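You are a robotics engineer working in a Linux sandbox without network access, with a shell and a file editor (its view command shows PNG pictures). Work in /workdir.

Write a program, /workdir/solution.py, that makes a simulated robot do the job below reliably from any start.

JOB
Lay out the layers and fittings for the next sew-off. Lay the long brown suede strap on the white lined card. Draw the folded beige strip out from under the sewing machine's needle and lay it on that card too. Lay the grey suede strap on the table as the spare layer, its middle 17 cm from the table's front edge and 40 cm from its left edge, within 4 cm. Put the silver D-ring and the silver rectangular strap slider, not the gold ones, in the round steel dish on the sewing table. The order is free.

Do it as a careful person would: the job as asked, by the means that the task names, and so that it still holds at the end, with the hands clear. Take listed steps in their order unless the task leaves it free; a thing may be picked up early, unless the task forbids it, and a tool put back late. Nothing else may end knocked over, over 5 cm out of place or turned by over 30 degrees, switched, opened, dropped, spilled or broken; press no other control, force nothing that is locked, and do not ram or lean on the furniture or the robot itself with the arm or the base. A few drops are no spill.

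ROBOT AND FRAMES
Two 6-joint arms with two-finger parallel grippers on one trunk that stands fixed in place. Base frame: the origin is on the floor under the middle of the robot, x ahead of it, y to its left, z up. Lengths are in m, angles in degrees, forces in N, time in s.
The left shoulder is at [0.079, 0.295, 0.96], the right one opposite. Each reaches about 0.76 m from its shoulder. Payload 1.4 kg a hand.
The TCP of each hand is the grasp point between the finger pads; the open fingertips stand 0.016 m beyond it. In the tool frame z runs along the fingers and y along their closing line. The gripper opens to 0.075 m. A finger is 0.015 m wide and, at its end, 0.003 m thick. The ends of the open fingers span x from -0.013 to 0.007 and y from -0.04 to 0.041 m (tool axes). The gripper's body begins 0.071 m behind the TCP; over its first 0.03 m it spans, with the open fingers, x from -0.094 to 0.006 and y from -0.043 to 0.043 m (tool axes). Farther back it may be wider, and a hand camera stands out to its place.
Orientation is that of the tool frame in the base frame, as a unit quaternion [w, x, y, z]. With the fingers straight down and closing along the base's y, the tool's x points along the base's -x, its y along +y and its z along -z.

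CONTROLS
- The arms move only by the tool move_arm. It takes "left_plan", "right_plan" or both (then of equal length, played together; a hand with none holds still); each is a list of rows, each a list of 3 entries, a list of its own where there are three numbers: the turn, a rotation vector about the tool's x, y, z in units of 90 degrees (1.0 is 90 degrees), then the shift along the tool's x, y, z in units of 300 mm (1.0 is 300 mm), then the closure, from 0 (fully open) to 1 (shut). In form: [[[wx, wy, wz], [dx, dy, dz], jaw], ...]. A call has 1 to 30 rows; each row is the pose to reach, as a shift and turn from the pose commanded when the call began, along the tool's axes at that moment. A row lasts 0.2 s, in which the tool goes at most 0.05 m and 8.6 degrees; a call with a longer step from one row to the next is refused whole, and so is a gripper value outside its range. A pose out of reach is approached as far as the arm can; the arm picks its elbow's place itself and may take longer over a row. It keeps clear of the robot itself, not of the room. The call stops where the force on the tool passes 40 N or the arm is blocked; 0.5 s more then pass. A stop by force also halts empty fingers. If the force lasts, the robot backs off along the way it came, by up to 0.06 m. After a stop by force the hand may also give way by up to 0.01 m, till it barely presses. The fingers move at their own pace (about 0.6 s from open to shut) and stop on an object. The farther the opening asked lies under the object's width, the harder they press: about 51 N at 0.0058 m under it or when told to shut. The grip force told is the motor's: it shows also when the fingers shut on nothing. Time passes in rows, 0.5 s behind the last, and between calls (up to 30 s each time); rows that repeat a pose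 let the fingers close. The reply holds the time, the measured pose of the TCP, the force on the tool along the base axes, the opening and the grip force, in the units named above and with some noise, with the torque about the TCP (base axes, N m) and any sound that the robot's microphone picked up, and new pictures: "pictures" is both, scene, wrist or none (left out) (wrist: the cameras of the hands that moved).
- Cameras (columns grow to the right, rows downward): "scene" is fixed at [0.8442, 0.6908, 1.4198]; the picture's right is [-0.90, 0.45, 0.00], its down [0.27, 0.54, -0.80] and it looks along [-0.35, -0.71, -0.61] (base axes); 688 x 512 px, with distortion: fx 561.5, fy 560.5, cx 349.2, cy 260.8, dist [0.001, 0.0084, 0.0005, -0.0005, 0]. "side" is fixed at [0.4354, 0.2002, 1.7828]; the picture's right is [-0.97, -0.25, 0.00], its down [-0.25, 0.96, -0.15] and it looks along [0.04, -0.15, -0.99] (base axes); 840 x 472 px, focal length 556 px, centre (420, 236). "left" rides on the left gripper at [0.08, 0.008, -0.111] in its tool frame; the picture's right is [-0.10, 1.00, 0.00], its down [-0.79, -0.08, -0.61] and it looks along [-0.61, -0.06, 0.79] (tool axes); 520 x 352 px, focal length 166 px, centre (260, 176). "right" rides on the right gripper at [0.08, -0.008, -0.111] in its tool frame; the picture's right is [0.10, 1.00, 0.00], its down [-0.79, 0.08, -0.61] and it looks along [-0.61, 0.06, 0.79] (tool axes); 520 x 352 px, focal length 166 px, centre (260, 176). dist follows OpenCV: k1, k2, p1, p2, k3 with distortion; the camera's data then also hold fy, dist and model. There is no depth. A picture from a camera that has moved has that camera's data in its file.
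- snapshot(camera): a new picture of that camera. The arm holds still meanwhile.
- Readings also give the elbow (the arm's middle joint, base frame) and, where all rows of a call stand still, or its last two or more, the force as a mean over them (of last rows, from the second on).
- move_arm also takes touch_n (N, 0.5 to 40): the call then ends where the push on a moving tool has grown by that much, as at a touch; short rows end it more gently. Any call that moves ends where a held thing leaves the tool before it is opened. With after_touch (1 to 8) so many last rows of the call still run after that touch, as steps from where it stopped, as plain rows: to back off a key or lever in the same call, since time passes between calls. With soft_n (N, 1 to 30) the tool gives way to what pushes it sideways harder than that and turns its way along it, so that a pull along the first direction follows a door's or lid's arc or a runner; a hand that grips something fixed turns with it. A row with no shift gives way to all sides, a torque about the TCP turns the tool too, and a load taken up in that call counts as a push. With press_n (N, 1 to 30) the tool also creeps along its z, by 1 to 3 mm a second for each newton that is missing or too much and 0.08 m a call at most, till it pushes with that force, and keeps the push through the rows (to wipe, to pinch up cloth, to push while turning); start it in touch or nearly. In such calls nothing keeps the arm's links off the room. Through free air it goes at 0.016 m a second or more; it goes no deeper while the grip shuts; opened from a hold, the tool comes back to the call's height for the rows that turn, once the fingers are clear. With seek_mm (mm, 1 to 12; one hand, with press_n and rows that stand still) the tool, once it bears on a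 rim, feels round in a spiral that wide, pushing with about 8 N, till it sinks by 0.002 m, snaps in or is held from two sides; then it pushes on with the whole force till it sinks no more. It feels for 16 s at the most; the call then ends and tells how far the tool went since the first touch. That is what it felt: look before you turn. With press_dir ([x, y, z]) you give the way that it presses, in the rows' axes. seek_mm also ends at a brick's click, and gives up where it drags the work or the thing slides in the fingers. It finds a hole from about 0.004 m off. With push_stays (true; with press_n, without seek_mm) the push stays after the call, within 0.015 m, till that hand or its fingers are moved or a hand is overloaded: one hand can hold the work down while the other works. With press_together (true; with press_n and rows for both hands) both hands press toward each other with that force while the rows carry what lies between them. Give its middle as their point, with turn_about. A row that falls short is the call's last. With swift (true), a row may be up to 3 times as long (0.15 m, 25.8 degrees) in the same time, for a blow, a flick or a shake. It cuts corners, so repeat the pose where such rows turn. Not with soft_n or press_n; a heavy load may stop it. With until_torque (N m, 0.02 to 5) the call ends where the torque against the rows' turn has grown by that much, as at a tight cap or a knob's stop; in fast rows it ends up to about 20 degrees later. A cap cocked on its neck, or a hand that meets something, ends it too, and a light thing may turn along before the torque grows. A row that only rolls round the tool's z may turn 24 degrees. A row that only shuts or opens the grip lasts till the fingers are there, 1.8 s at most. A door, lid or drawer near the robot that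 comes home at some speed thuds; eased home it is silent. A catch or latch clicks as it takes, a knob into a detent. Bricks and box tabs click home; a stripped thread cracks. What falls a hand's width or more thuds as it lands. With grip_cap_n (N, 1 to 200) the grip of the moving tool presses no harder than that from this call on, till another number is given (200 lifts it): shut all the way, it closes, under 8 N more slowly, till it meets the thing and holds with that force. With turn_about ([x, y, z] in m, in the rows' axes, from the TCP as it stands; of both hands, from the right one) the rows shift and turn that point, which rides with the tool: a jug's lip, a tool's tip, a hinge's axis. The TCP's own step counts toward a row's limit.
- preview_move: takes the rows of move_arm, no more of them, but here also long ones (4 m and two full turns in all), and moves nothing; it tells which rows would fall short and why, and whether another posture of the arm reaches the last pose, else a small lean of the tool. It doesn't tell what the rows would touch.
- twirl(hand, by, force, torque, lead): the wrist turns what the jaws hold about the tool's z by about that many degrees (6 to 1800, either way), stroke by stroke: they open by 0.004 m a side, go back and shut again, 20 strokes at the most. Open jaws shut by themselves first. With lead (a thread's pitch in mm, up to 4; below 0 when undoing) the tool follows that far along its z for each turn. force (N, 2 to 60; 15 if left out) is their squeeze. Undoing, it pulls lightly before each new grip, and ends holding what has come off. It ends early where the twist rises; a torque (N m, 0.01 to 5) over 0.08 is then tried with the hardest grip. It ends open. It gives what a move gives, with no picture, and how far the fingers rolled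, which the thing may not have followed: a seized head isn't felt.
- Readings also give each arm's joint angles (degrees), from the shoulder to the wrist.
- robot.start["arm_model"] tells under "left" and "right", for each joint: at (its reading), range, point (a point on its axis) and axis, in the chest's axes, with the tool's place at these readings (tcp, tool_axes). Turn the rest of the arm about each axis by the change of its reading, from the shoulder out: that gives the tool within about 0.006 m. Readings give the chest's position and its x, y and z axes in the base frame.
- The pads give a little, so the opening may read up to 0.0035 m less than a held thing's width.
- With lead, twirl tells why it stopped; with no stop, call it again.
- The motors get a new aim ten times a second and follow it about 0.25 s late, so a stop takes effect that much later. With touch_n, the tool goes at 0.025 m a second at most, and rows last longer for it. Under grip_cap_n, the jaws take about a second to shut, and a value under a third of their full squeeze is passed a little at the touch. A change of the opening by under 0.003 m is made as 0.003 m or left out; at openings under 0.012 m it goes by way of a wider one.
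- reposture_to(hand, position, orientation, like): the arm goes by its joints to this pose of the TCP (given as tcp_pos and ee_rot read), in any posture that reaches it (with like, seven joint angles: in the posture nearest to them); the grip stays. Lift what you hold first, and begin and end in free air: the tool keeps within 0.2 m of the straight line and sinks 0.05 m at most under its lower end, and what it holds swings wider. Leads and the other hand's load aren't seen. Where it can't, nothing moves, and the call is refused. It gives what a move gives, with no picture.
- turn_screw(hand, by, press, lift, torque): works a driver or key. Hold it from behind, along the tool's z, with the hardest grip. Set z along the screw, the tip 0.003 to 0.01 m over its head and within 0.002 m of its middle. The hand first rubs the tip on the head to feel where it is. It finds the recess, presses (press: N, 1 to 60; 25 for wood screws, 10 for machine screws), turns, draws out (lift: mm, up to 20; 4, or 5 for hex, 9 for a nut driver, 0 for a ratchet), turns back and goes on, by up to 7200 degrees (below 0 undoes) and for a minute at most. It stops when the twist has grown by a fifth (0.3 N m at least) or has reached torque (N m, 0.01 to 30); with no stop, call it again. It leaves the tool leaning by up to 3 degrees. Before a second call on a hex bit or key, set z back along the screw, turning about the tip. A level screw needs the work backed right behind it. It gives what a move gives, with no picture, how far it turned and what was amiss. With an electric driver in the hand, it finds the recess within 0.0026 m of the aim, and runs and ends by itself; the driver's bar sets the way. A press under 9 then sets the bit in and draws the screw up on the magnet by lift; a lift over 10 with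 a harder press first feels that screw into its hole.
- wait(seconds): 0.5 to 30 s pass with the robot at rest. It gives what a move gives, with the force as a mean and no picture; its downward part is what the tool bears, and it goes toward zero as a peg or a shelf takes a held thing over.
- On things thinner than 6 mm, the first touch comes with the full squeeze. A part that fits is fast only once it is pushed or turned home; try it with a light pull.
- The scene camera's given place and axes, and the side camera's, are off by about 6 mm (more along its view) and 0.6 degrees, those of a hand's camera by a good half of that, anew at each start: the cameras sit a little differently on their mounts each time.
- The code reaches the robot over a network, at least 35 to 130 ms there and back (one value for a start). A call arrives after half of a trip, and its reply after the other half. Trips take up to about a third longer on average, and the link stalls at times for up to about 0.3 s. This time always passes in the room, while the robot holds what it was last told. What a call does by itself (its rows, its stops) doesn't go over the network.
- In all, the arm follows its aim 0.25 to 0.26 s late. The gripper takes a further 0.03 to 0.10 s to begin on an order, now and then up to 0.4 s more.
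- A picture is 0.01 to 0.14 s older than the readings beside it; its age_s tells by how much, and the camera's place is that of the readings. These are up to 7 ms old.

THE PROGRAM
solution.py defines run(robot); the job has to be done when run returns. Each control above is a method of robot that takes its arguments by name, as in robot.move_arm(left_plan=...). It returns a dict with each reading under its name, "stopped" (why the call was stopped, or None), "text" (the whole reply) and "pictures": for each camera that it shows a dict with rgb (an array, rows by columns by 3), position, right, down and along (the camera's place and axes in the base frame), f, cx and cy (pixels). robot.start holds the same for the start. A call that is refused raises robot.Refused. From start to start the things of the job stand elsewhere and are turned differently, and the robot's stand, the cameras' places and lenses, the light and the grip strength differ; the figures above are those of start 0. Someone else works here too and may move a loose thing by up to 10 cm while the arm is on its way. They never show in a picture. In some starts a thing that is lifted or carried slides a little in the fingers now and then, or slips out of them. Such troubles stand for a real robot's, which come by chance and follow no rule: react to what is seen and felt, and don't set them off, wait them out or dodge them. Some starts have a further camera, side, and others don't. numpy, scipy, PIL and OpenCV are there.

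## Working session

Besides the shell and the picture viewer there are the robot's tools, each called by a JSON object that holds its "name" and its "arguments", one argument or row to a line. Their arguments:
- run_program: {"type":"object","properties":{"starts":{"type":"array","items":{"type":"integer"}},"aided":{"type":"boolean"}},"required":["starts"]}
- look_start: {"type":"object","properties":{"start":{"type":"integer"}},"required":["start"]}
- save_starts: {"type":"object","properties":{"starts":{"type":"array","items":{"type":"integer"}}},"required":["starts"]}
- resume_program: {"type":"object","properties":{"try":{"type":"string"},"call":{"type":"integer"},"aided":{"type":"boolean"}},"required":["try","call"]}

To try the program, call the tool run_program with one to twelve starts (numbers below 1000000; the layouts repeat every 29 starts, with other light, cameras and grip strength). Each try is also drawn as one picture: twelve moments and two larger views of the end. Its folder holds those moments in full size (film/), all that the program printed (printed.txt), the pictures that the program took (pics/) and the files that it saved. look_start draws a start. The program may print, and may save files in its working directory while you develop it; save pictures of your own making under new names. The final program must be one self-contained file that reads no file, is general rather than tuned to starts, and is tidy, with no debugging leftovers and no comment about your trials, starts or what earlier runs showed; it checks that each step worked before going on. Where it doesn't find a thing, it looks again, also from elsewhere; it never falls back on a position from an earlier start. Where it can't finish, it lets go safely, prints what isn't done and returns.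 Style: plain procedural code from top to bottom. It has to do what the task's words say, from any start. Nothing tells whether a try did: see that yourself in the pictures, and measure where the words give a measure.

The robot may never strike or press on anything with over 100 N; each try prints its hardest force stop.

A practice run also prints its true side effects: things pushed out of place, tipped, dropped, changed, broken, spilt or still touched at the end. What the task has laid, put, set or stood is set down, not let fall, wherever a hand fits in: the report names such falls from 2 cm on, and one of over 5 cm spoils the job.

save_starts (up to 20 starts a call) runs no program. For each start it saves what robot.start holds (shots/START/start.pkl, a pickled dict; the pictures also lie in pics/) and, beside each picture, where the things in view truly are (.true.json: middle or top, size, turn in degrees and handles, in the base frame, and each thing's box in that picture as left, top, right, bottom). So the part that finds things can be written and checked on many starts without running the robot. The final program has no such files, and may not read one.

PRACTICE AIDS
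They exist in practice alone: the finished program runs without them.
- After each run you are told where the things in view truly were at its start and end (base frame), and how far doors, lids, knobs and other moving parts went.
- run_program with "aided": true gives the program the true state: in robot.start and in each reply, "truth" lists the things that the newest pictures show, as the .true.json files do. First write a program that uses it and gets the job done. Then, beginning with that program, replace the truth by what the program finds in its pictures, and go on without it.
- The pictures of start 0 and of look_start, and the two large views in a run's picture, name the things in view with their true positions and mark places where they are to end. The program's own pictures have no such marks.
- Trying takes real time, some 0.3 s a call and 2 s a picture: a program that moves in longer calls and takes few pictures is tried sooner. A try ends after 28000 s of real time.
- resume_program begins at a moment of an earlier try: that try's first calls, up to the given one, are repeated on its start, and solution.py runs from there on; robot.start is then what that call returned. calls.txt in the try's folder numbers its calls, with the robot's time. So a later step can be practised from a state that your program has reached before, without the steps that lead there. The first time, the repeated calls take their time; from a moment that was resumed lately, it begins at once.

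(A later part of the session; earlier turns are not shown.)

{"name": "run_program", "arguments": {
  "starts": [204,187,209,210,211,212,215,220],
  "aided": true
}}

```text
start 204: the program ran to its end; ended at 350 s after 224 calls; force stops 0; side effects: none; picture: runs/027_start204/film.png
truly, at the start (base frame, m): suede strap middle [0.5, 0.21, 0.761], its own corners [[0.424, 0.227, 0.763], [0.427, 0.182, 0.761], [0.576, 0.193, 0.761], [0.573, 0.238, 0.763]], 100% lying open; job card middle [0.461, 0.071, 0.76], turned -52.0 degrees; folded suede strip middle [0.752, -0.05, 0.83], its own corners [[0.807, -0.031, 0.859], [0.807, -0.069, 0.859], [0.805, -0.069, 0.861], [0.805, -0.032, 0.861]], 45% lying open; suede strap middle [0.481, 0.399, 0.761], its own corners [[0.408, 0.427, 0.763], [0.404, 0.382, 0.761], [0.553, 0.37, 0.761], [0.557, 0.415, 0.763]], 100% lying open; sewing table front top [0.46, -0.15, 0.76], turned -90.0 degrees; D-ring middle [0.507, -0.076, 0.762], turned -89.0 degrees; fittings dish middle [0.531, -0.426, 0.781], turned -161.0 degrees; strap slider middle [0.556, -0.268, 0.762], turned -37.0 degrees; zigzag slider middle [0.701, -0.15, 1.001], slid to 0.0 (shut 0.0, open 0.036); stitch length dial middle [0.702, -0.272, 0.972], turned to 200.0 degrees (shut 0.0, open 250.0); thread tension dial middle [0.71, -0.088, 0.926], turned to -0.0 degrees (shut 0.0, open 240.0); reverse button middle [0.705, -0.272, 0.917], slid to -0.0 (shut 0.0, open 0.007); drop feed knob middle [0.693, -0.255, 0.832], turned to 0.0 degrees (shut 0.0, open 90.0); power switch middle [0.705, -0.282, 0.882], slid to 0.02 (shut 0.0, open 0.02); bobbin winder latch middle [0.729, -0.274, 1.051], slid to 0.0 (shut 0.0, open 0.008)
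truly, at the end (base frame, m): suede strap middle [0.48, 0.084, 0.767], its own corners [[0.454, 0.157, 0.761], [0.418, 0.13, 0.761], [0.506, 0.011, 0.767], [0.542, 0.038, 0.769]], 99% lying open; job card middle [0.458, 0.074, 0.76], turned -54.0 degrees; folded suede strip middle [0.436, 0.065, 0.77], its own corners [[0.388, 0.099, 0.797], [0.418, 0.121, 0.796], [0.418, 0.12, 0.797], [0.388, 0.097, 0.797]], 45% lying open; suede strap middle [0.5, 0.208, 0.764], its own corners [[0.425, 0.231, 0.762], [0.425, 0.187, 0.762], [0.574, 0.184, 0.767], [0.575, 0.229, 0.766]], 100% lying open; sewing table front top [0.46, -0.15, 0.76], turned -90.0 degrees; D-ring middle [0.529, -0.399, 0.776], turned -100.0 degrees; fittings dish middle [0.531, -0.426, 0.781], turned -161.0 degrees; strap slider middle [0.532, -0.443, 0.776], turned -39.0 degrees; stitch length dial middle [0.702, -0.272, 0.972], turned to 200.0 degrees (shut 0.0, open 250.0)
truly, parts that move: zigzag slider slides from 0 (shut) to 36 (open) mm: 0 at the start, 0 to 0 on the way, 0 at the end; stitch length dial turns from 0 (shut) to 250 (open) degrees: 200 at the start, 200 to 200 on the way, 200 at the end; thread tension dial turns from 0 (shut) to 240 (open) degrees: -0 at the start, -0 to -0 on the way, 0 at the end; reverse button slides from 0 (shut) to 7 (open) mm: -0 at the start, -0 to -0 on the way, -0 at the end; drop feed knob turns from 0 (shut) to 90 (open) degrees: 0 at the start, 0 to 0 on the way, 0 at the end; power switch slides from 0 (shut) to 20 (open) mm: 20 at the start, 20 to 20 on the way, 20 at the end; bobbin winder latch slides from 0 (shut) to 8 (open) mm: 0 at the start, 0 to 0 on the way, 0 at the end; leather clip jaw turns from 0 (shut) to 28 (open) degrees: -0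 at the start, -0 to -0 on the way, -0 at the end
All is laid out.

start 187: the program ran to its end; ended at 373 s after 236 calls; force stops 0; side effects: none; picture: runs/027_start187/film.png
truly, at the start (base frame, m): suede strap middle [0.55, 0.26, 0.761], its own corners [[0.474, 0.277, 0.763], [0.477, 0.232, 0.761], [0.626, 0.243, 0.761], [0.623, 0.288, 0.763]], 100% lying open; job card middle [0.569, 0.062, 0.76], turned -8.0 degrees; folded suede strip middle [0.802, 0.0, 0.83], its own corners [[0.857, 0.019, 0.859], [0.857, -0.019, 0.859], [0.855, -0.019, 0.861], [0.855, 0.018, 0.861]], 45% lying open; suede strap middle [0.531, 0.449, 0.761], its own corners [[0.458, 0.477, 0.763], [0.454, 0.432, 0.761], [0.603, 0.42, 0.761], [0.607, 0.465, 0.763]], 100% lying open; sewing table front top [0.51, -0.1, 0.76], turned -90.0 degrees; D-ring middle [0.42, -0.085, 0.762], turned 177.0 degrees; fittings dish middle [0.499, -0.272, 0.781], turned -22.0 degrees; strap slider middle [0.517, -0.136, 0.762], turned -158.0 degrees; zigzag slider middle [0.751, -0.1, 1.001], slid to 0.0 (shut 0.0, open 0.036)
truly, at the end (base frame, m): suede strap middle [0.567, 0.084, 0.767], its own corners [[0.498, 0.119, 0.769], [0.49, 0.075, 0.773], [0.637, 0.049, 0.761], [0.644, 0.093, 0.762]], 100% lying open; job card middle [0.569, 0.062, 0.76], turned -8.0 degrees; folded suede strip middle [0.558, 0.038, 0.771], its own corners [[0.622, 0.031, 0.79], [0.608, -0.004, 0.785], [0.607, -0.002, 0.79], [0.62, 0.033, 0.793]], 47% lying open; suede strap middle [0.55, 0.259, 0.764], its own corners [[0.476, 0.282, 0.767], [0.476, 0.237, 0.766], [0.625, 0.236, 0.762], [0.625, 0.281, 0.762]], 100% lying open; sewing table front top [0.51, -0.1, 0.76], turned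 -90.0 degrees; D-ring middle [0.499, -0.247, 0.776], turned 171.0 degrees; fittings dish middle [0.499, -0.272, 0.781], turned -22.0 degrees; strap slider middle [0.5, -0.291, 0.776], turned -160.0 degrees
truly, parts that move: zigzag slider slides from 0 (shut) to 36 (open) mm: 0 at the start, 0 to 0 on the way, 0 at the end; slide plate slides from 0 (shut) to 50 (open) mm: 0 at the start, 0 to 0 on the way, 0 at the end; leather clip jaw turns from 0 (shut) to 28 (open) degrees: -0 at the start, -0 to -0 on the way, -0 at the end; thread tension dial turns from 0 (shut) to 240 (open) degrees: -0 at the start, -0 to -0 on the way, 0 at the end; presser foot slides from 0 (shut) to 12 (open) mm: 11.4 at the start, 11.4 to 11.7 on the way, 11.7 at the end; presser foot lever turns from 0 (shut) to 85 (open) degrees: 81.1 at the start, 81.1 to 83.3 on the way, 83.1 at the end; needle bar slides from -24 (shut) to 10 (open) mm: -0 at the start, -0 to -0 on the way, -0 at the end; presser foot thumb screw turns from 0 (shut) to 90 (open) degrees: 0 at the start, 0 to 0 on the way, 0 at the end
Mishap: no hand can get at the grey strap.
All is laid out.

start 209: the program ran to its end; ended at 368 s after 226 calls; force stops 0; side effects: none; picture: runs/027_start209/film.png
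truly, at the start (base frame, m): suede strap middle [0.5, 0.21, 0.761], its own corners [[0.424, 0.227, 0.763], [0.427, 0.182, 0.761], [0.576, 0.193, 0.761], [0.573, 0.238, 0.763]], 100% lying open; job card middle [0.519, 0.113, 0.76], turned 152.0 degrees; folded suede strip middle [0.752, -0.05, 0.83], its own corners [[0.807, -0.031, 0.859], [0.807, -0.069, 0.859], [0.805, -0.069, 0.861], [0.805, -0.032, 0.861]], 45% lying open; suede strap middle [0.481, 0.399, 0.761], its own corners [[0.408, 0.427, 0.763], [0.404, 0.382, 0.761], [0.553, 0.37, 0.761], [0.557, 0.415, 0.763]], 100% lying open; sewing table front top [0.46, -0.15, 0.76], turned -90.0 degrees; D-ring middle [0.366, 0.043, 0.762], turned 4.0 degrees; fittings dish middle [0.412, -0.192, 0.781], turned 70.0 degrees; strap slider middle [0.508, 0.003, 0.762], turned -147.0 degrees; zigzag slider middle [0.701, -0.15, 1.001], slid to 0.0 (shut 0.0, open 0.036); thread tension dial middle [0.71, -0.088, 0.926], turned to -0.0 degrees (shut 0.0, open 240.0); stitch length dial middle [0.702, -0.272, 0.972], turned to 200.0 degrees (shut 0.0, open 250.0); reverse button middle [0.705, -0.272, 0.917], slid to -0.0 (shut 0.0, open 0.007); drop feed knob middle [0.693, -0.255, 0.832], turned to 0.0 degrees (shut 0.0, open 90.0); power switch middle [0.705, -0.282, 0.882], slid to 0.02 (shut 0.0, open 0.02); bobbin winder latch middle [0.729, -0.274, 1.051], slid to 0.0 (shut 0.0, open 0.008)
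truly, at the end (base frame, m): suede strap middle [0.524, 0.136, 0.765], its own corners [[0.471, 0.193, 0.761], [0.448, 0.154, 0.761], [0.576, 0.079, 0.764], [0.599, 0.116, 0.766]], 100% lying open; job card middle [0.52, 0.113, 0.76], turned 151.0 degrees; folded suede strip middle [0.511, 0.092, 0.769], its own corners [[0.57, 0.084, 0.797], [0.553, 0.05, 0.797], [0.552, 0.051, 0.797], [0.568, 0.085, 0.797]], 46% lying open; suede strap middle [0.497, 0.216, 0.764], its own corners [[0.422, 0.238, 0.763], [0.422, 0.193, 0.763], [0.572, 0.194, 0.765], [0.572, 0.239, 0.765]], 100% lying open; sewing table front top [0.46, -0.15, 0.76], turned -90.0 degrees; D-ring middle [0.415, -0.169, 0.776], turned -8.0 degrees; fittings dish middle [0.412, -0.192, 0.781], turned 70.0 degrees; strap slider middle [0.416, -0.213, 0.776], turned -150.0 degrees; stitch length dial middle [0.702, -0.272, 0.972], turned to 200.0 degrees (shut 0.0, open 250.0)
truly, parts that move: zigzag slider slides from 0 (shut) to 36 (open) mm: 0 at the start, 0 to 0 on the way, 0 at the end; thread tension dial turns from 0 (shut) to 240 (open) degrees: -0 at the start, -0 to -0 on the way, 0 at the end; stitch length dial turns from 0 (shut) to 250 (open) degrees: 200 at the start, 200 to 200 on the way, 200 at the end; reverse button slides from 0 (shut) to 7 (open) mm: -0 at the start, -0 to -0 on the way, -0 at the end; drop feed knob turns from 0 (shut) to 90 (open) degrees: 0 at the start, 0 to 0 on the way, 0 at the end; power switch slides from 0 (shut) to 20 (open) mm: 20 at the start, 20 to 20 on the way, 20 at the end; bobbin winder latch slides from 0 (shut) to 8 (open) mm: 0 at the start, 0 to 0 on the way, 0 at the end; leather clip jaw turns from 0 (shut) to 28 (open) degrees: -0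 at the start, -0 to -0 on the way, -0 at the end
All is laid out.

start 210: the program ran to its end; ended at 460 s after 271 calls; force stops 0; side effects: none; picture: runs/027_start210/film.png
truly, at the start (base frame, m): suede strap middle [0.17, 0.467, 0.761], its own corners [[0.104, 0.425, 0.763], [0.138, 0.396, 0.761], [0.236, 0.509, 0.761], [0.201, 0.538, 0.763]], 100% lying open; job card middle [0.26, 0.304, 0.76], turned -73.0 degrees; folded suede strip middle [0.532, 0.462, 0.83], its own corners [[0.557, 0.514, 0.859], [0.584, 0.487, 0.859], [0.583, 0.485, 0.861], [0.556, 0.512, 0.861]], 45% lying open; suede strap middle [0.022, 0.587, 0.761], its own corners [[-0.049, 0.555, 0.763], [-0.02, 0.521, 0.761], [0.094, 0.618, 0.761], [0.065, 0.652, 0.763]], 100% lying open; sewing table front top [0.396, 0.184, 0.76], turned -45.0 degrees; D-ring middle [0.303, 0.142, 0.762], turned -114.0 degrees; fittings dish middle [0.468, 0.028, 0.781], turned 30.0 degrees; strap slider middle [0.398, 0.258, 0.762], turned -62.0 degrees; thread tension dial middle [0.529, 0.405, 0.926], turned to -0.0 degrees (shut 0.0, open 240.0); foot pressure knob middle [0.535, 0.466, 1.054], turned to 90.0 degrees (shut 0.0, open 180.0); doubled suede offcut middle [0.346, 0.557, 0.762], its own corners [[0.344, 0.624, 0.761], [0.384, 0.612, 0.761], [0.385, 0.604, 0.762], [0.345, 0.617, 0.762]], 55% lying open; needle bar middle [0.531, 0.458, 0.884], slid to -0.0 (shut -0.024, open 0.01); slide plate middle [0.498, 0.49, 0.821], slid to 0.0 (shut 0.0, open 0.05); presser foot middle [0.535, 0.467, 0.863], slid to 0.0114 (shut 0.0, open 0.012); doubled suede offcut middle [0.282, 0.6, 0.762], its own corners [[0.301, 0.658, 0.761], [0.336, 0.63, 0.761], [0.329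, 0.624, 0.762], [0.294, 0.652, 0.762]], 55% lying open; zigzag slider middle [0.566, 0.354, 1.001], slid to 0.0 (shut 0.0, open 0.036)
truly, at the end (base frame, m): suede strap middle [0.251, 0.282, 0.77], its own corners [[0.266, 0.358, 0.775], [0.221, 0.353, 0.773], [0.238, 0.206, 0.761], [0.281, 0.211, 0.763]], 98% lying open; job card middle [0.272, 0.292, 0.76], turned -80.0 degrees; folded suede strip middle [0.283, 0.31, 0.77], its own corners [[0.327, 0.27, 0.797], [0.294, 0.252, 0.796], [0.295, 0.253, 0.797], [0.327, 0.272, 0.797]], 45% lying open; suede strap middle [0.167, 0.47, 0.767], its own corners [[0.099, 0.433, 0.762], [0.131, 0.402, 0.761], [0.235, 0.507, 0.77], [0.203, 0.538, 0.77]], 98% lying open; sewing table front top [0.396, 0.184, 0.76], turned -45.0 degrees; D-ring middle [0.452, 0.043, 0.776], turned -111.0 degrees; fittings dish middle [0.468, 0.028, 0.781], turned 31.0 degrees; strap slider middle [0.481, 0.008, 0.776], turned -30.0 degrees; foot pressure knob middle [0.535, 0.466, 1.054], turned to 90.0 degrees (shut 0.0, open 180.0); thread tension dial middle [0.529, 0.405, 0.926], turned to 0.0 degrees (shut 0.0, open 240.0); needle bar middle [0.531, 0.458, 0.884], slid to -0.0 (shut -0.024, open 0.01); doubled suede offcut middle [0.346, 0.557, 0.762], its own corners [[0.344, 0.624, 0.761], [0.384, 0.612, 0.761], [0.385, 0.604, 0.762], [0.345, 0.617, 0.762]], 55% lying open; slide plate middle [0.498, 0.49, 0.821], slid to 0.0 (shut 0.0, open 0.05); presser foot middle [0.535, 0.467, 0.863], slid to 0.0117 (shut 0.0, open 0.012); doubled suede offcut middle [0.282, 0.6, 0.762], its own corners [[0.301, 0.658, 0.761], [0.336, 0.63, 0.761], [0.329, 0.624, 0.762], [0.294, 0.652, 0.762]], 55% lying open; zigzag slider middle [0.566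, 0.354, 1.001], slid to 0.0 (shut 0.0, open 0.036)
truly, parts that move: thread tension dial turns from 0 (shut) to 240 (open) degrees: -0 at the start, -0 to -0 on the way, 0 at the end; foot pressure knob turns from 0 (shut) to 180 (open) degrees: 90 at the start, 90 to 90 on the way, 90 at the end; needle bar slides from -24 (shut) to 10 (open) mm: -0 at the start, -0 to -0 on the way, -0 at the end; slide plate slides from 0 (shut) to 50 (open) mm: 0 at the start, 0 to 0 on the way, 0 at the end; presser foot slides from 0 (shut) to 12 (open) mm: 11.4 at the start, 11.4 to 11.7 on the way, 11.7 at the end; zigzag slider slides from 0 (shut) to 36 (open) mm: 0 at the start, 0 to 0 on the way, 0 at the end; presser foot thumb screw turns from 0 (shut) to 90 (open) degrees: 0 at the start, 0 to 0 on the way, 0 at the end; stitch length dial turns from 0 (shut) to 250 (open) degrees: 200 at the start, 200 to 200 on the way, 200 at the end
Mishap: the left arm doesn't get through.
All is laid out.

start 211: the program ran to its end; ended at 372 s after 226 calls; force stops 0; side effects: none; picture: runs/027_start211/film.png
truly, at the start (base frame, m): suede strap middle [0.5, 0.16, 0.761], its own corners [[0.424, 0.177, 0.763], [0.427, 0.132, 0.761], [0.576, 0.143, 0.761], [0.573, 0.188, 0.763]], 100% lying open; job card middle [0.418, 0.04, 0.76], turned 133.0 degrees; folded suede strip middle [0.752, -0.1, 0.83], its own corners [[0.807, -0.081, 0.859], [0.807, -0.119, 0.859], [0.805, -0.119, 0.861], [0.805, -0.082, 0.861]], 45% lying open; suede strap middle [0.481, 0.349, 0.761], its own corners [[0.408, 0.377, 0.763], [0.404, 0.332, 0.761], [0.553, 0.32, 0.761], [0.557, 0.365, 0.763]], 100% lying open; sewing table front top [0.46, -0.2,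 0.76], turned -90.0 degrees; D-ring middle [0.453, -0.147, 0.762], turned 56.0 degrees; fittings dish middle [0.511, -0.283, 0.781], turned -12.0 degrees; strap slider middle [0.548, -0.067, 0.762], turned 87.0 degrees; zigzag slider middle [0.701, -0.2, 1.001], slid to 0.0 (shut 0.0, open 0.036); thread tension dial middle [0.71, -0.138, 0.926], turned to -0.0 degrees (shut 0.0, open 240.0); doubled suede offcut middle [0.673, 0.175, 0.762], its own corners [[0.729, 0.202, 0.761], [0.733, 0.158, 0.761], [0.724, 0.159, 0.762], [0.719, 0.203, 0.762]], 55% lying open; stitch length dial middle [0.702, -0.322, 0.972], turned to 200.0 degrees (shut 0.0, open 250.0); doubled suede offcut middle [0.689, 0.099, 0.762], its own corners [[0.735, 0.148, 0.761], [0.754, 0.111, 0.761], [0.749, 0.105, 0.762], [0.73, 0.143, 0.762]], 55% lying open; reverse button middle [0.705, -0.322, 0.917], slid to -0.0 (shut 0.0, open 0.007); doubled suede offcut middle [0.678, 0.245, 0.762], its own corners [[0.74, 0.282, 0.761], [0.75, 0.243, 0.761], [0.739, 0.237, 0.762], [0.731, 0.276, 0.762]], 56% lying open
truly, at the end (base frame, m): suede strap middle [0.432, 0.052, 0.768], its own corners [[0.4, 0.122, 0.763], [0.366, 0.092, 0.761], [0.467, -0.017, 0.766], [0.499, 0.013, 0.769]], 99% lying open; job card middle [0.42, 0.038, 0.76], turned 134.0 degrees; folded suede strip middle [0.396, 0.027, 0.77], its own corners [[0.449, 0.001, 0.796], [0.422, -0.025, 0.796], [0.42, -0.025, 0.797], [0.447, 0.001, 0.797]], 46% lying open; suede strap middle [0.497, 0.161, 0.764], its own corners [[0.423, 0.185, 0.763], [0.422, 0.14, 0.763], [0.571, 0.136, 0.765], [0.573, 0.181, 0.764]], 100% lying open; sewing table front top [0.46, -0.2, 0.76], turned -90.0 degrees; D-ring middle [0.518, -0.256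, 0.776], turned 62.0 degrees; fittings dish middle [0.511, -0.283, 0.781], turned -12.0 degrees; strap slider middle [0.51, -0.302, 0.776], turned 91.0 degrees; stitch length dial middle [0.702, -0.322, 0.972], turned to 200.0 degrees (shut 0.0, open 250.0); reverse button middle [0.705, -0.322, 0.917], slid to -0.0 (shut 0.0, open 0.007); power switch middle [0.705, -0.332, 0.882], slid to 0.02 (shut 0.0, open 0.02)
truly, parts that move: zigzag slider slides from 0 (shut) to 36 (open) mm: 0 at the start, 0 to 0 on the way, 0 at the end; thread tension dial turns from 0 (shut) to 240 (open) degrees: -0 at the start, -0 to -0 on the way, 0 at the end; stitch length dial turns from 0 (shut) to 250 (open) degrees: 200 at the start, 200 to 200 on the way, 200 at the end; reverse button slides from 0 (shut) to 7 (open) mm: -0 at the start, -0 to -0 on the way, -0 at the end; power switch slides from 0 (shut) to 20 (open) mm: 20 at the start, 20 to 20 on the way, 20 at the end; leather clip jaw turns from 0 (shut) to 28 (open) degrees: -0 at the start, -0 to -0 on the way, -0 at the end; slide plate slides from 0 (shut) to 50 (open) mm: 0 at the start, 0 to 0 on the way, 0 at the end; presser foot slides from 0 (shut) to 12 (open) mm: 11.4 at the start, 11.4 to 11.7 on the way, 11.7 at the end
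All is laid out.

start 212: the program ran to its end; ended at 373 s after 231 calls; force stops 0; side effects: none; picture: runs/027_start212/film.png
truly, at the start (base frame, m): suede strap middle [0.45, 0.26, 0.761], its own corners [[0.374, 0.277, 0.763], [0.377, 0.232, 0.761], [0.526, 0.243, 0.761], [0.523, 0.288, 0.763]], 100% lying open; job card middle [0.467, 0.034, 0.76], turned 6.0 degrees; folded suede strip middle [0.702, 0.0, 0.83], its own corners [[0.757, 0.019, 0.859], [0.757, -0.019, 0.859], [0.755, -0.019, 0.861], [0.755, 0.018, 0.861]], 45% lying open; suede strap middle [0.431, 0.449, 0.761], its own corners [[0.358, 0.477, 0.763], [0.354, 0.432, 0.761], [0.503, 0.42, 0.761], [0.507, 0.465, 0.763]], 100% lying open; sewing table front top [0.41, -0.1, 0.76], turned -90.0 degrees; D-ring middle [0.345, -0.047, 0.762], turned 158.0 degrees; fittings dish middle [0.469, -0.259, 0.781], turned -143.0 degrees; strap slider middle [0.522, -0.096, 0.762], turned 145.0 degrees; zigzag slider middle [0.651, -0.1, 1.001], slid to 0.0 (shut 0.0, open 0.036); thread tension dial middle [0.66, -0.038, 0.926], turned to -0.0 degrees (shut 0.0, open 240.0); doubled suede offcut middle [0.639, 0.199, 0.762], its own corners [[0.685, 0.248, 0.761], [0.704, 0.211, 0.761], [0.699, 0.205, 0.762], [0.68, 0.243, 0.762]], 55% lying open; doubled suede offcut middle [0.623, 0.275, 0.762], its own corners [[0.679, 0.302, 0.761], [0.683, 0.258, 0.761], [0.674, 0.259, 0.762], [0.669, 0.303, 0.762]], 55% lying open; stitch length dial middle [0.652, -0.222, 0.972], turned to 200.0 degrees (shut 0.0, open 250.0); reverse button middle [0.655, -0.222, 0.917], slid to -0.0 (shut 0.0, open 0.007); drop feed knob middle [0.643, -0.205, 0.832], turned to 0.0 degrees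 (shut 0.0, open 90.0); foot pressure knob middle [0.708, 0.001, 1.054], turned to 90.0 degrees (shut 0.0, open 180.0)
truly, at the end (base frame, m): suede strap middle [0.46, 0.055, 0.767], its own corners [[0.385, 0.074, 0.761], [0.387, 0.029, 0.761], [0.535, 0.038, 0.767], [0.532, 0.082, 0.77]], 98% lying open; job card middle [0.469, 0.035, 0.76], turned 6.0 degrees; folded suede strip middle [0.474, 0.011, 0.77], its own corners [[0.535, 0.031, 0.784], [0.536, -0.006, 0.784], [0.536, -0.007, 0.786], [0.535, 0.031, 0.786]], 46% lying open; suede strap middle [0.443, 0.262, 0.767], its own corners [[0.369, 0.284, 0.762], [0.369, 0.239, 0.761], [0.517, 0.239, 0.77], [0.517, 0.284, 0.769]], 98% lying open; sewing table front top [0.41, -0.1, 0.76], turned -90.0 degrees; D-ring middle [0.468, -0.233, 0.776], turned 162.0 degrees; fittings dish middle [0.469, -0.259, 0.781], turned -143.0 degrees; strap slider middle [0.467, -0.276, 0.776], turned 149.0 degrees; suede brush middle [0.6, -0.6, 0.776], turned -10.0 degrees; speed pedal middle [0.658, -0.46, 0.793], turned to -0.0 degrees (shut 0.0, open 10.0); doubled suede offcut middle [0.628, 0.345, 0.762], its own corners [[0.69, 0.382, 0.761], [0.7, 0.343, 0.761], [0.689, 0.337, 0.762], [0.681, 0.376, 0.762]], 56% lying open; suede eraser middle [0.59, -0.665, 0.769], turned -20.0 degrees; stitch length dial middle [0.652, -0.222, 0.972], turned to 200.0 degrees (shut 0.0, open 250.0); foot control middle [0.66, -0.46, 0.771], turned -90.0 degrees; hand wheel middle [0.7, -0.293, 0.99], turned to -0.1 degrees (shut 0.0, open 360.0); doubled suede offcut middle [0.623, 0.275, 0.762], its own corners [[0.679, 0.302, 0.761], [0.683, 0.258, 0.761], [0.674, 0.259, 0.762], [0.669, 0.303, 0.762]], 55% lying open
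truly, parts that move: zigzag slider slides from 0 (shut) to 36 (open) mm: 0 at the start, 0 to 0 on the way, 0 at the end; thread tension dial turns from 0 (shut) to 240 (open) degrees: -0 at the start, -0 to -0 on the way, 0 at the end; stitch length dial turns from 0 (shut) to 250 (open) degrees: 200 at the start, 200 to 200 on the way, 200 at the end; reverse button slides from 0 (shut) to 7 (open) mm: -0 at the start, -0 to -0 on the way, -0 at the end; drop feed knob turns from 0 (shut) to 90 (open) degrees: 0 at the start, 0 to 0 on the way, 0 at the end; foot pressure knob turns from 0 (shut) to 180 (open) degrees: 90 at the start, 90 to 90 on the way, 90 at the end; speed pedal turns from 0 (shut) to 10 (open) degrees: -0 at the start, -0 to -0 on the way, -0 at the end; slide plate slides from 0 (shut) to 50 (open) mm: 0 at the start, 0 to 0 on the way, 0 at the end
All is laid out.

start 215: the program ran to its end; ended at 606 s after 355 calls; force stops 0; side effects: job card was pushed out of place; picture: runs/027_start215/film.png
truly, at the start (base frame, m): suede strap middle [0.5, 0.26, 0.761], its own corners [[0.424, 0.277, 0.763], [0.427, 0.232, 0.761], [0.576, 0.243, 0.761], [0.573, 0.288, 0.763]], 100% lying open; job card middle [0.567, 0.074, 0.76], turned 109.0 degrees; folded suede strip middle [0.752, 0.001, 0.83], its own corners [[0.807, 0.019, 0.859], [0.807, -0.018, 0.859], [0.805, -0.019, 0.861], [0.805, 0.019, 0.861]], 45% lying open; suede strap middle [0.48, 0.449, 0.761], its own corners [[0.408, 0.477, 0.763], [0.404, 0.432, 0.761], [0.553, 0.421, 0.761], [0.557, 0.465, 0.763]], 100% lying open; sewing table front top [0.46, -0.1, 0.76], turned -90.0 degrees; D-ring middle [0.417, 0.159, 0.762], turned -147.0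 degrees; fittings dish middle [0.501, -0.142, 0.781], turned -22.0 degrees; strap slider middle [0.438, 0.078, 0.762], turned -28.0 degrees; zigzag slider middle [0.701, -0.1, 1.001], slid to 0.0 (shut 0.0, open 0.036); thread tension dial middle [0.71, -0.038, 0.926], turned to -0.0 degrees (shut 0.0, open 240.0)
truly, at the end (base frame, m): suede strap middle [0.544, 0.079, 0.774], its own corners [[0.483, 0.032, 0.761], [0.519, 0.006, 0.765], [0.604, 0.127, 0.779], [0.568, 0.152, 0.782]], 98% lying open; job card middle [0.571, 0.077, 0.76], turned 63.0 degrees; folded suede strip middle [0.56, 0.087, 0.768], its own corners [[0.493, 0.095, 0.779], [0.51, 0.128, 0.788], [0.508, 0.122, 0.791], [0.493, 0.091, 0.778]], 49% lying open; suede strap middle [0.498, 0.262, 0.767], its own corners [[0.424, 0.284, 0.761], [0.424, 0.239, 0.761], [0.572, 0.24, 0.77], [0.572, 0.284, 0.77]], 98% lying open; sewing table front top [0.46, -0.1, 0.76], turned -90.0 degrees; D-ring middle [0.5, -0.121, 0.776], turned -151.0 degrees; fittings dish middle [0.501, -0.142, 0.781], turned -22.0 degrees; strap slider middle [0.496, -0.169, 0.776], turned -30.0 degrees; suede brush middle [0.65, -0.6, 0.776], turned -10.0 degrees
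truly, parts that move: zigzag slider slides from 0 (shut) to 36 (open) mm: 0 at the start, 0 to 0 on the way, 0 at the end; thread tension dial turns from 0 (shut) to 240 (open) degrees: -0 at the start, -0 to -0 on the way, 0 at the end; slide plate slides from 0 (shut) to 50 (open) mm: 0 at the start, 0 to 0 on the way, 0 at the end; leather clip jaw turns from 0 (shut) to 28 (open) degrees: -0 at the start, -0 to -0 on the way, -0 at the end; presser foot slides from 0 (shut) to 12 (open) mm: 11.4 at the start, 11.4 to 11.7 on the way, 11.7 at the end; presser foot lever turns from 0 (shut) to 85 (open) degrees: 81.1 at the start, 81.1 to 83.3 on the way, 83.3 at the end; foot pressure knob turns from 0 (shut) to 180 (open) degrees: 90 at the start, 90 to 90 on the way, 90 at the end; drop feed knob turns from 0 (shut) to 90 (open) degrees: 0 at the start, 0 to 0 on the way, 0 at the end
All is laid out.

start 220: the program ran to its end; ended at 389 s after 237 calls; force stops 0; side effects: none; picture: runs/027_start220/film.png
truly, at the start (base frame, m): suede strap middle [0.55, 0.21, 0.761], its own corners [[0.474, 0.227, 0.763], [0.477, 0.182, 0.761], [0.626, 0.193, 0.761], [0.623, 0.238, 0.763]], 100% lying open; job card middle [0.596, 0.042, 0.76], turned -41.0 degrees; folded suede strip middle [0.802, -0.05, 0.83], its own corners [[0.857, -0.031, 0.859], [0.857, -0.069, 0.859], [0.855, -0.069, 0.861], [0.855, -0.032, 0.861]], 45% lying open; suede strap middle [0.531, 0.399, 0.761], its own corners [[0.458, 0.427, 0.763], [0.454, 0.382, 0.761], [0.603, 0.37, 0.761], [0.607, 0.415, 0.763]], 100% lying open; sewing table front top [0.51, -0.15, 0.76], turned -90.0 degrees; D-ring middle [0.43, 0.025, 0.762], turned -10.0 degrees; fittings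 dish middle [0.599, -0.299, 0.781], turned -163.0 degrees; strap slider middle [0.611, -0.103, 0.762], turned 113.0 degrees
truly, at the end (base frame, m): suede strap middle [0.615, 0.06, 0.767], its own corners [[0.576, 0.127, 0.763], [0.546, 0.094, 0.761], [0.656, -0.006, 0.765], [0.685, 0.027, 0.769]], 100% lying open; job card middle [0.599, 0.041, 0.76], turned -42.0 degrees; folded suede strip middle [0.577, 0.034, 0.77], its own corners [[0.637, 0.009, 0.784], [0.614, -0.02, 0.784], [0.612, -0.021, 0.786], [0.636, 0.008, 0.786]], 47% lying open; suede strap middle [0.539, 0.215, 0.767], its own corners [[0.466, 0.24, 0.762], [0.464, 0.195, 0.761], [0.612, 0.189, 0.771], [0.614, 0.234, 0.77]], 99% lying open; sewing table front top [0.51, -0.15, 0.76], turned -90.0 degrees; D-ring middle [0.598, -0.28, 0.776], turned -1.0 degrees; fittings dish middle [0.599, -0.299, 0.781], turned -163.0 degrees; strap slider middle [0.599, -0.325, 0.776], turned 130.0 degrees
truly, parts that move: leather clip jaw turns from 0 (shut) to 28 (open) degrees: -0 at the start, -0 to -0 on the way, -0 at the end; slide plate slides from 0 (shut) to 50 (open) mm: 0 at the start, 0 to 0 on the way, 0 at the end; leather clip jaw turns from 0 (shut) to 28 (open) degrees: -0 at the start, -0 to -0 on the way, -0 at the end; leather clip jaw turns from 0 (shut) to 28 (open) degrees: -0 at the start, -0 to -0 on the way, -0 at the end; thread tension dial turns from 0 (shut) to 240 (open) degrees: -0 at the start, -0 to -0 on the way, 0 at the end; presser foot slides from 0 (shut) to 12 (open) mm: 11.4 at the start, 11.4 to 11.7 on the way, 11.7 at the end; zigzag slider slides from 0 (shut) to 36 (open) mm: 0 at the start, 0 to 0 on the way, 0 at the end; foot pressure knob turns from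 0 (shut) to 180 (open) degrees: 90 at the start, 90 to 90 on the way, 90 at the end
All is laid out.
```

```bash
cd /workdir/dev && python3 score.py 027 && grep -v "  find" ../runs/027_start215/say.txt | cut -c1-220 | head -150
```

```text
027_start187 bro: strip -5,-20 card 1/0° | gre: strip -8,-25 brown -5,22 card 0/0° | gre: strip -8,-25 brown -5,22 card 0/0° | end: strip -8,-25 brown -5,22 card 0/0°
027_start204 bro: strip -3,-19 card 5/0° | gre: strip -6,-23 brown 5,24 card 4/-2° | end: strip -6,-23 brown 5,24 card 4/-2°
027_start209 bro: strip -1,13 card 1/-1° | gre: strip -2,23 brown 8,-22 card 1/-1° | end: strip -2,23 brown 8,-22 card 1/-1°
027_start210 bro: strip -11,11 card 17/-6° | gre: strip -16,14 brown 6,-22 card 16/-6° | gre: strip -16,14 brown 6,-22 card 16/-6° | end: strip -16,14 brown 6,-22 card 16/-6°
027_start211 bro: strip 10,17 card 2/1° | gre: strip 9,25 brown 2,-18 card 2/1° | end: strip 9,25 brown 2,-18 card 2/1°
027_start212 bro: strip 1,-15 card 2/0° | gre: strip 2,-24 brown -7,21 card 2/0° | end: strip 2,-24 brown -7,21 card 2/0°
027_start215 bro: strip 18,-13 card 5/-53° | gre: strip 20,-15 brown 1,22 card 6/-53° | bro: strip -26,-12 card 4/-45° | end: strip 4,14 brown -10,25 card 5/-45°
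027_start220 bro: strip -7,-16 card 1/0° | gre: strip -12,-20 brown -1,25 card 3/0° | end: strip -12,-20 brown -1,25 card 3/0°
36 miss 0.41
36 strip end [ 0.6849  0.0036 -0.0003] 0.8403732323413631 [ 0.362 -0.66 ]
36 {'card': array([0.563, 0.076, 1.906]), 'brown strap': array([0.495, 0.262, 0.073]), 'grey strap': array([ 0.474,  0.453, -0.092]), 'D-ring': array([0.412, 0.163, 3.691]), 'strap slider': array([0.433, 0.078, 2.644]), 
36 ===== D-ring
36 pinch D-ring right cost 0.3 tilt 25 offset -0.000
40 pinch D-ring right cost 0.2 tilt 25 offset -0.000
48 touch [0.0014 0.0012 0.0065] 2 0.015
49 gap 0.024 52.0 [0.0011 0.0043 0.0069]
51 lay cost 0.0 tilt 25 heading 29
65 touch [0.0045 0.0028 0.0047] 2 0.021
66 release 0.024 [0.0044 0.0028 0.0116]
72   in dish D-ring (array([ 0.496, -0.119,  3.639]), 0.7)
72 ===== strap slider
72 pinch strap slider right cost 0.1 tilt 14 offset -0.000
75 pinch strap slider right cost 0.1 tilt 14 offset -0.000
83 touch [0.0014 0.0011 0.006 ] 2 0.009
84 gap 0.0348 52.3 [0.0008 0.0014 0.0056]
86 lay cost 0.0 tilt 14 heading 59
103 touch [ 0.0011 -0.0006  0.0039] 2 0.025
104 release 0.0348 [ 0.0002 -0.0012  0.0065]
110   in dish strap slider (array([ 0.493, -0.167,  2.592]), 0.6)
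110 ===== beige strip
110 pinch beige strip left cost 0.1 tilt 64 offset -0.051
123 touch [ 0.0025 -0.0007  0.0075] 2 0.029
124 gap 0.037 6.6 [ 0.0029 -0.0006  0.0079]
128 drawn 0.0365 [-0.0699 -0.0001  0.005 ]
132 pinch beige strip left cost 0.4 tilt 44 offset -0.029
138 touch [ 0.0023 -0.0015 -0.0016] 0 -0.004
139 gap 0.0043 52.2 [ 0.0069 -0.0055  0.0119]
142 lay cost 0.3 tilt 40 heading 289
158 touch [ 0.0061 -0.002   0.0091] 8 0.038
159 release 0.0046 [ 0.0045 -0.0016  0.0193]
163 ===== brown strap
163 pinch brown strap left cost 0.1 tilt 0 offset 0.000
168 pinch brown strap left cost 0.1 tilt 0 offset 0.000
177 touch [-0.0019 -0.0004  0.0033] 2 0.01
178 gap 0.0059 7.7 [ 0.0016 -0.0009  0.0036]
181 lay cost 0.4 tilt 0 heading 235
193 touch [ 0.002  -0.0015  0.0044] 2 0.012
194 release 0.0054 [ 0.0025 -0.0004  0.0157]
199 ===== grey strap
199 pinch grey strap left cost 0.0 tilt 5 offset 0.000
203 pinch grey strap left cost 0.0 tilt 5 offset 0.000
211 touch [0.    0.    0.004] 2 0.011
212 gap 0.0067 6.3 [0.0015 0.0006 0.0034]
213 lay cost 0.0 tilt 5 heading 0
223 touch [ 0.0019 -0.0005  0.0035] 2 0.02
226 release 0.0027 [ 0.0026 -0.0015  0.011 ]
230 ===== final
247   in dish D-ring (array([ 0.496, -0.118,  3.691]), 0.73)
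247   in dish strap slider (array([ 0.493, -0.167,  2.592]), 0.66)
247 ===== beige strip
247 pinch beige strip left cost 2.9 tilt 29 offset -0.000
263 pinch beige strip left cost 2.7 tilt 29 offset -0.000
272 touch [ 0.0041 -0.0024  0.0079] 4 0.021
273 gap 0.0035 10.0 [ 0.0117 -0.0076  0.0148]
276 lay cost 1.4 tilt 29 heading 55
293 touch [ 0.0012 -0.0008  0.0084] 2 0.041
294 release 0.003 [-0.0006  0.0002  0.0244]
298 ===== final
315   in dish D-ring (array([ 0.496, -0.119,  3.691]), 0.75)
315   in dish strap slider (array([ 0.493, -0.167,  2.592]), 0.63)
315 ===== brown strap
315 pinch brown strap left cost 0.9 tilt 29 offset -0.020
319 pinch brown strap left cost 0.8 tilt 29 offset -0.020
328 touch [ 0.0003 -0.0006  0.0079] 4 0.018
329 gap 0.0041 50.5 [ 0.0015 -0.0057  0.0084]
333 lay cost 0.2 tilt 29 heading 55
344 touch [ 0.0007 -0.0012  0.0071] 4 0.013
345 release 0.0032 [-0.0009  0.0002  0.0156]
350 ===== final
355   in dish D-ring (array([ 0.496, -0.118,  3.743]), 0.72)
355   in dish strap slider (array([ 0.493, -0.167,  2.565]), 0.65)
356 PRINT All is laid out.
356 cpu 103 real 1258
```

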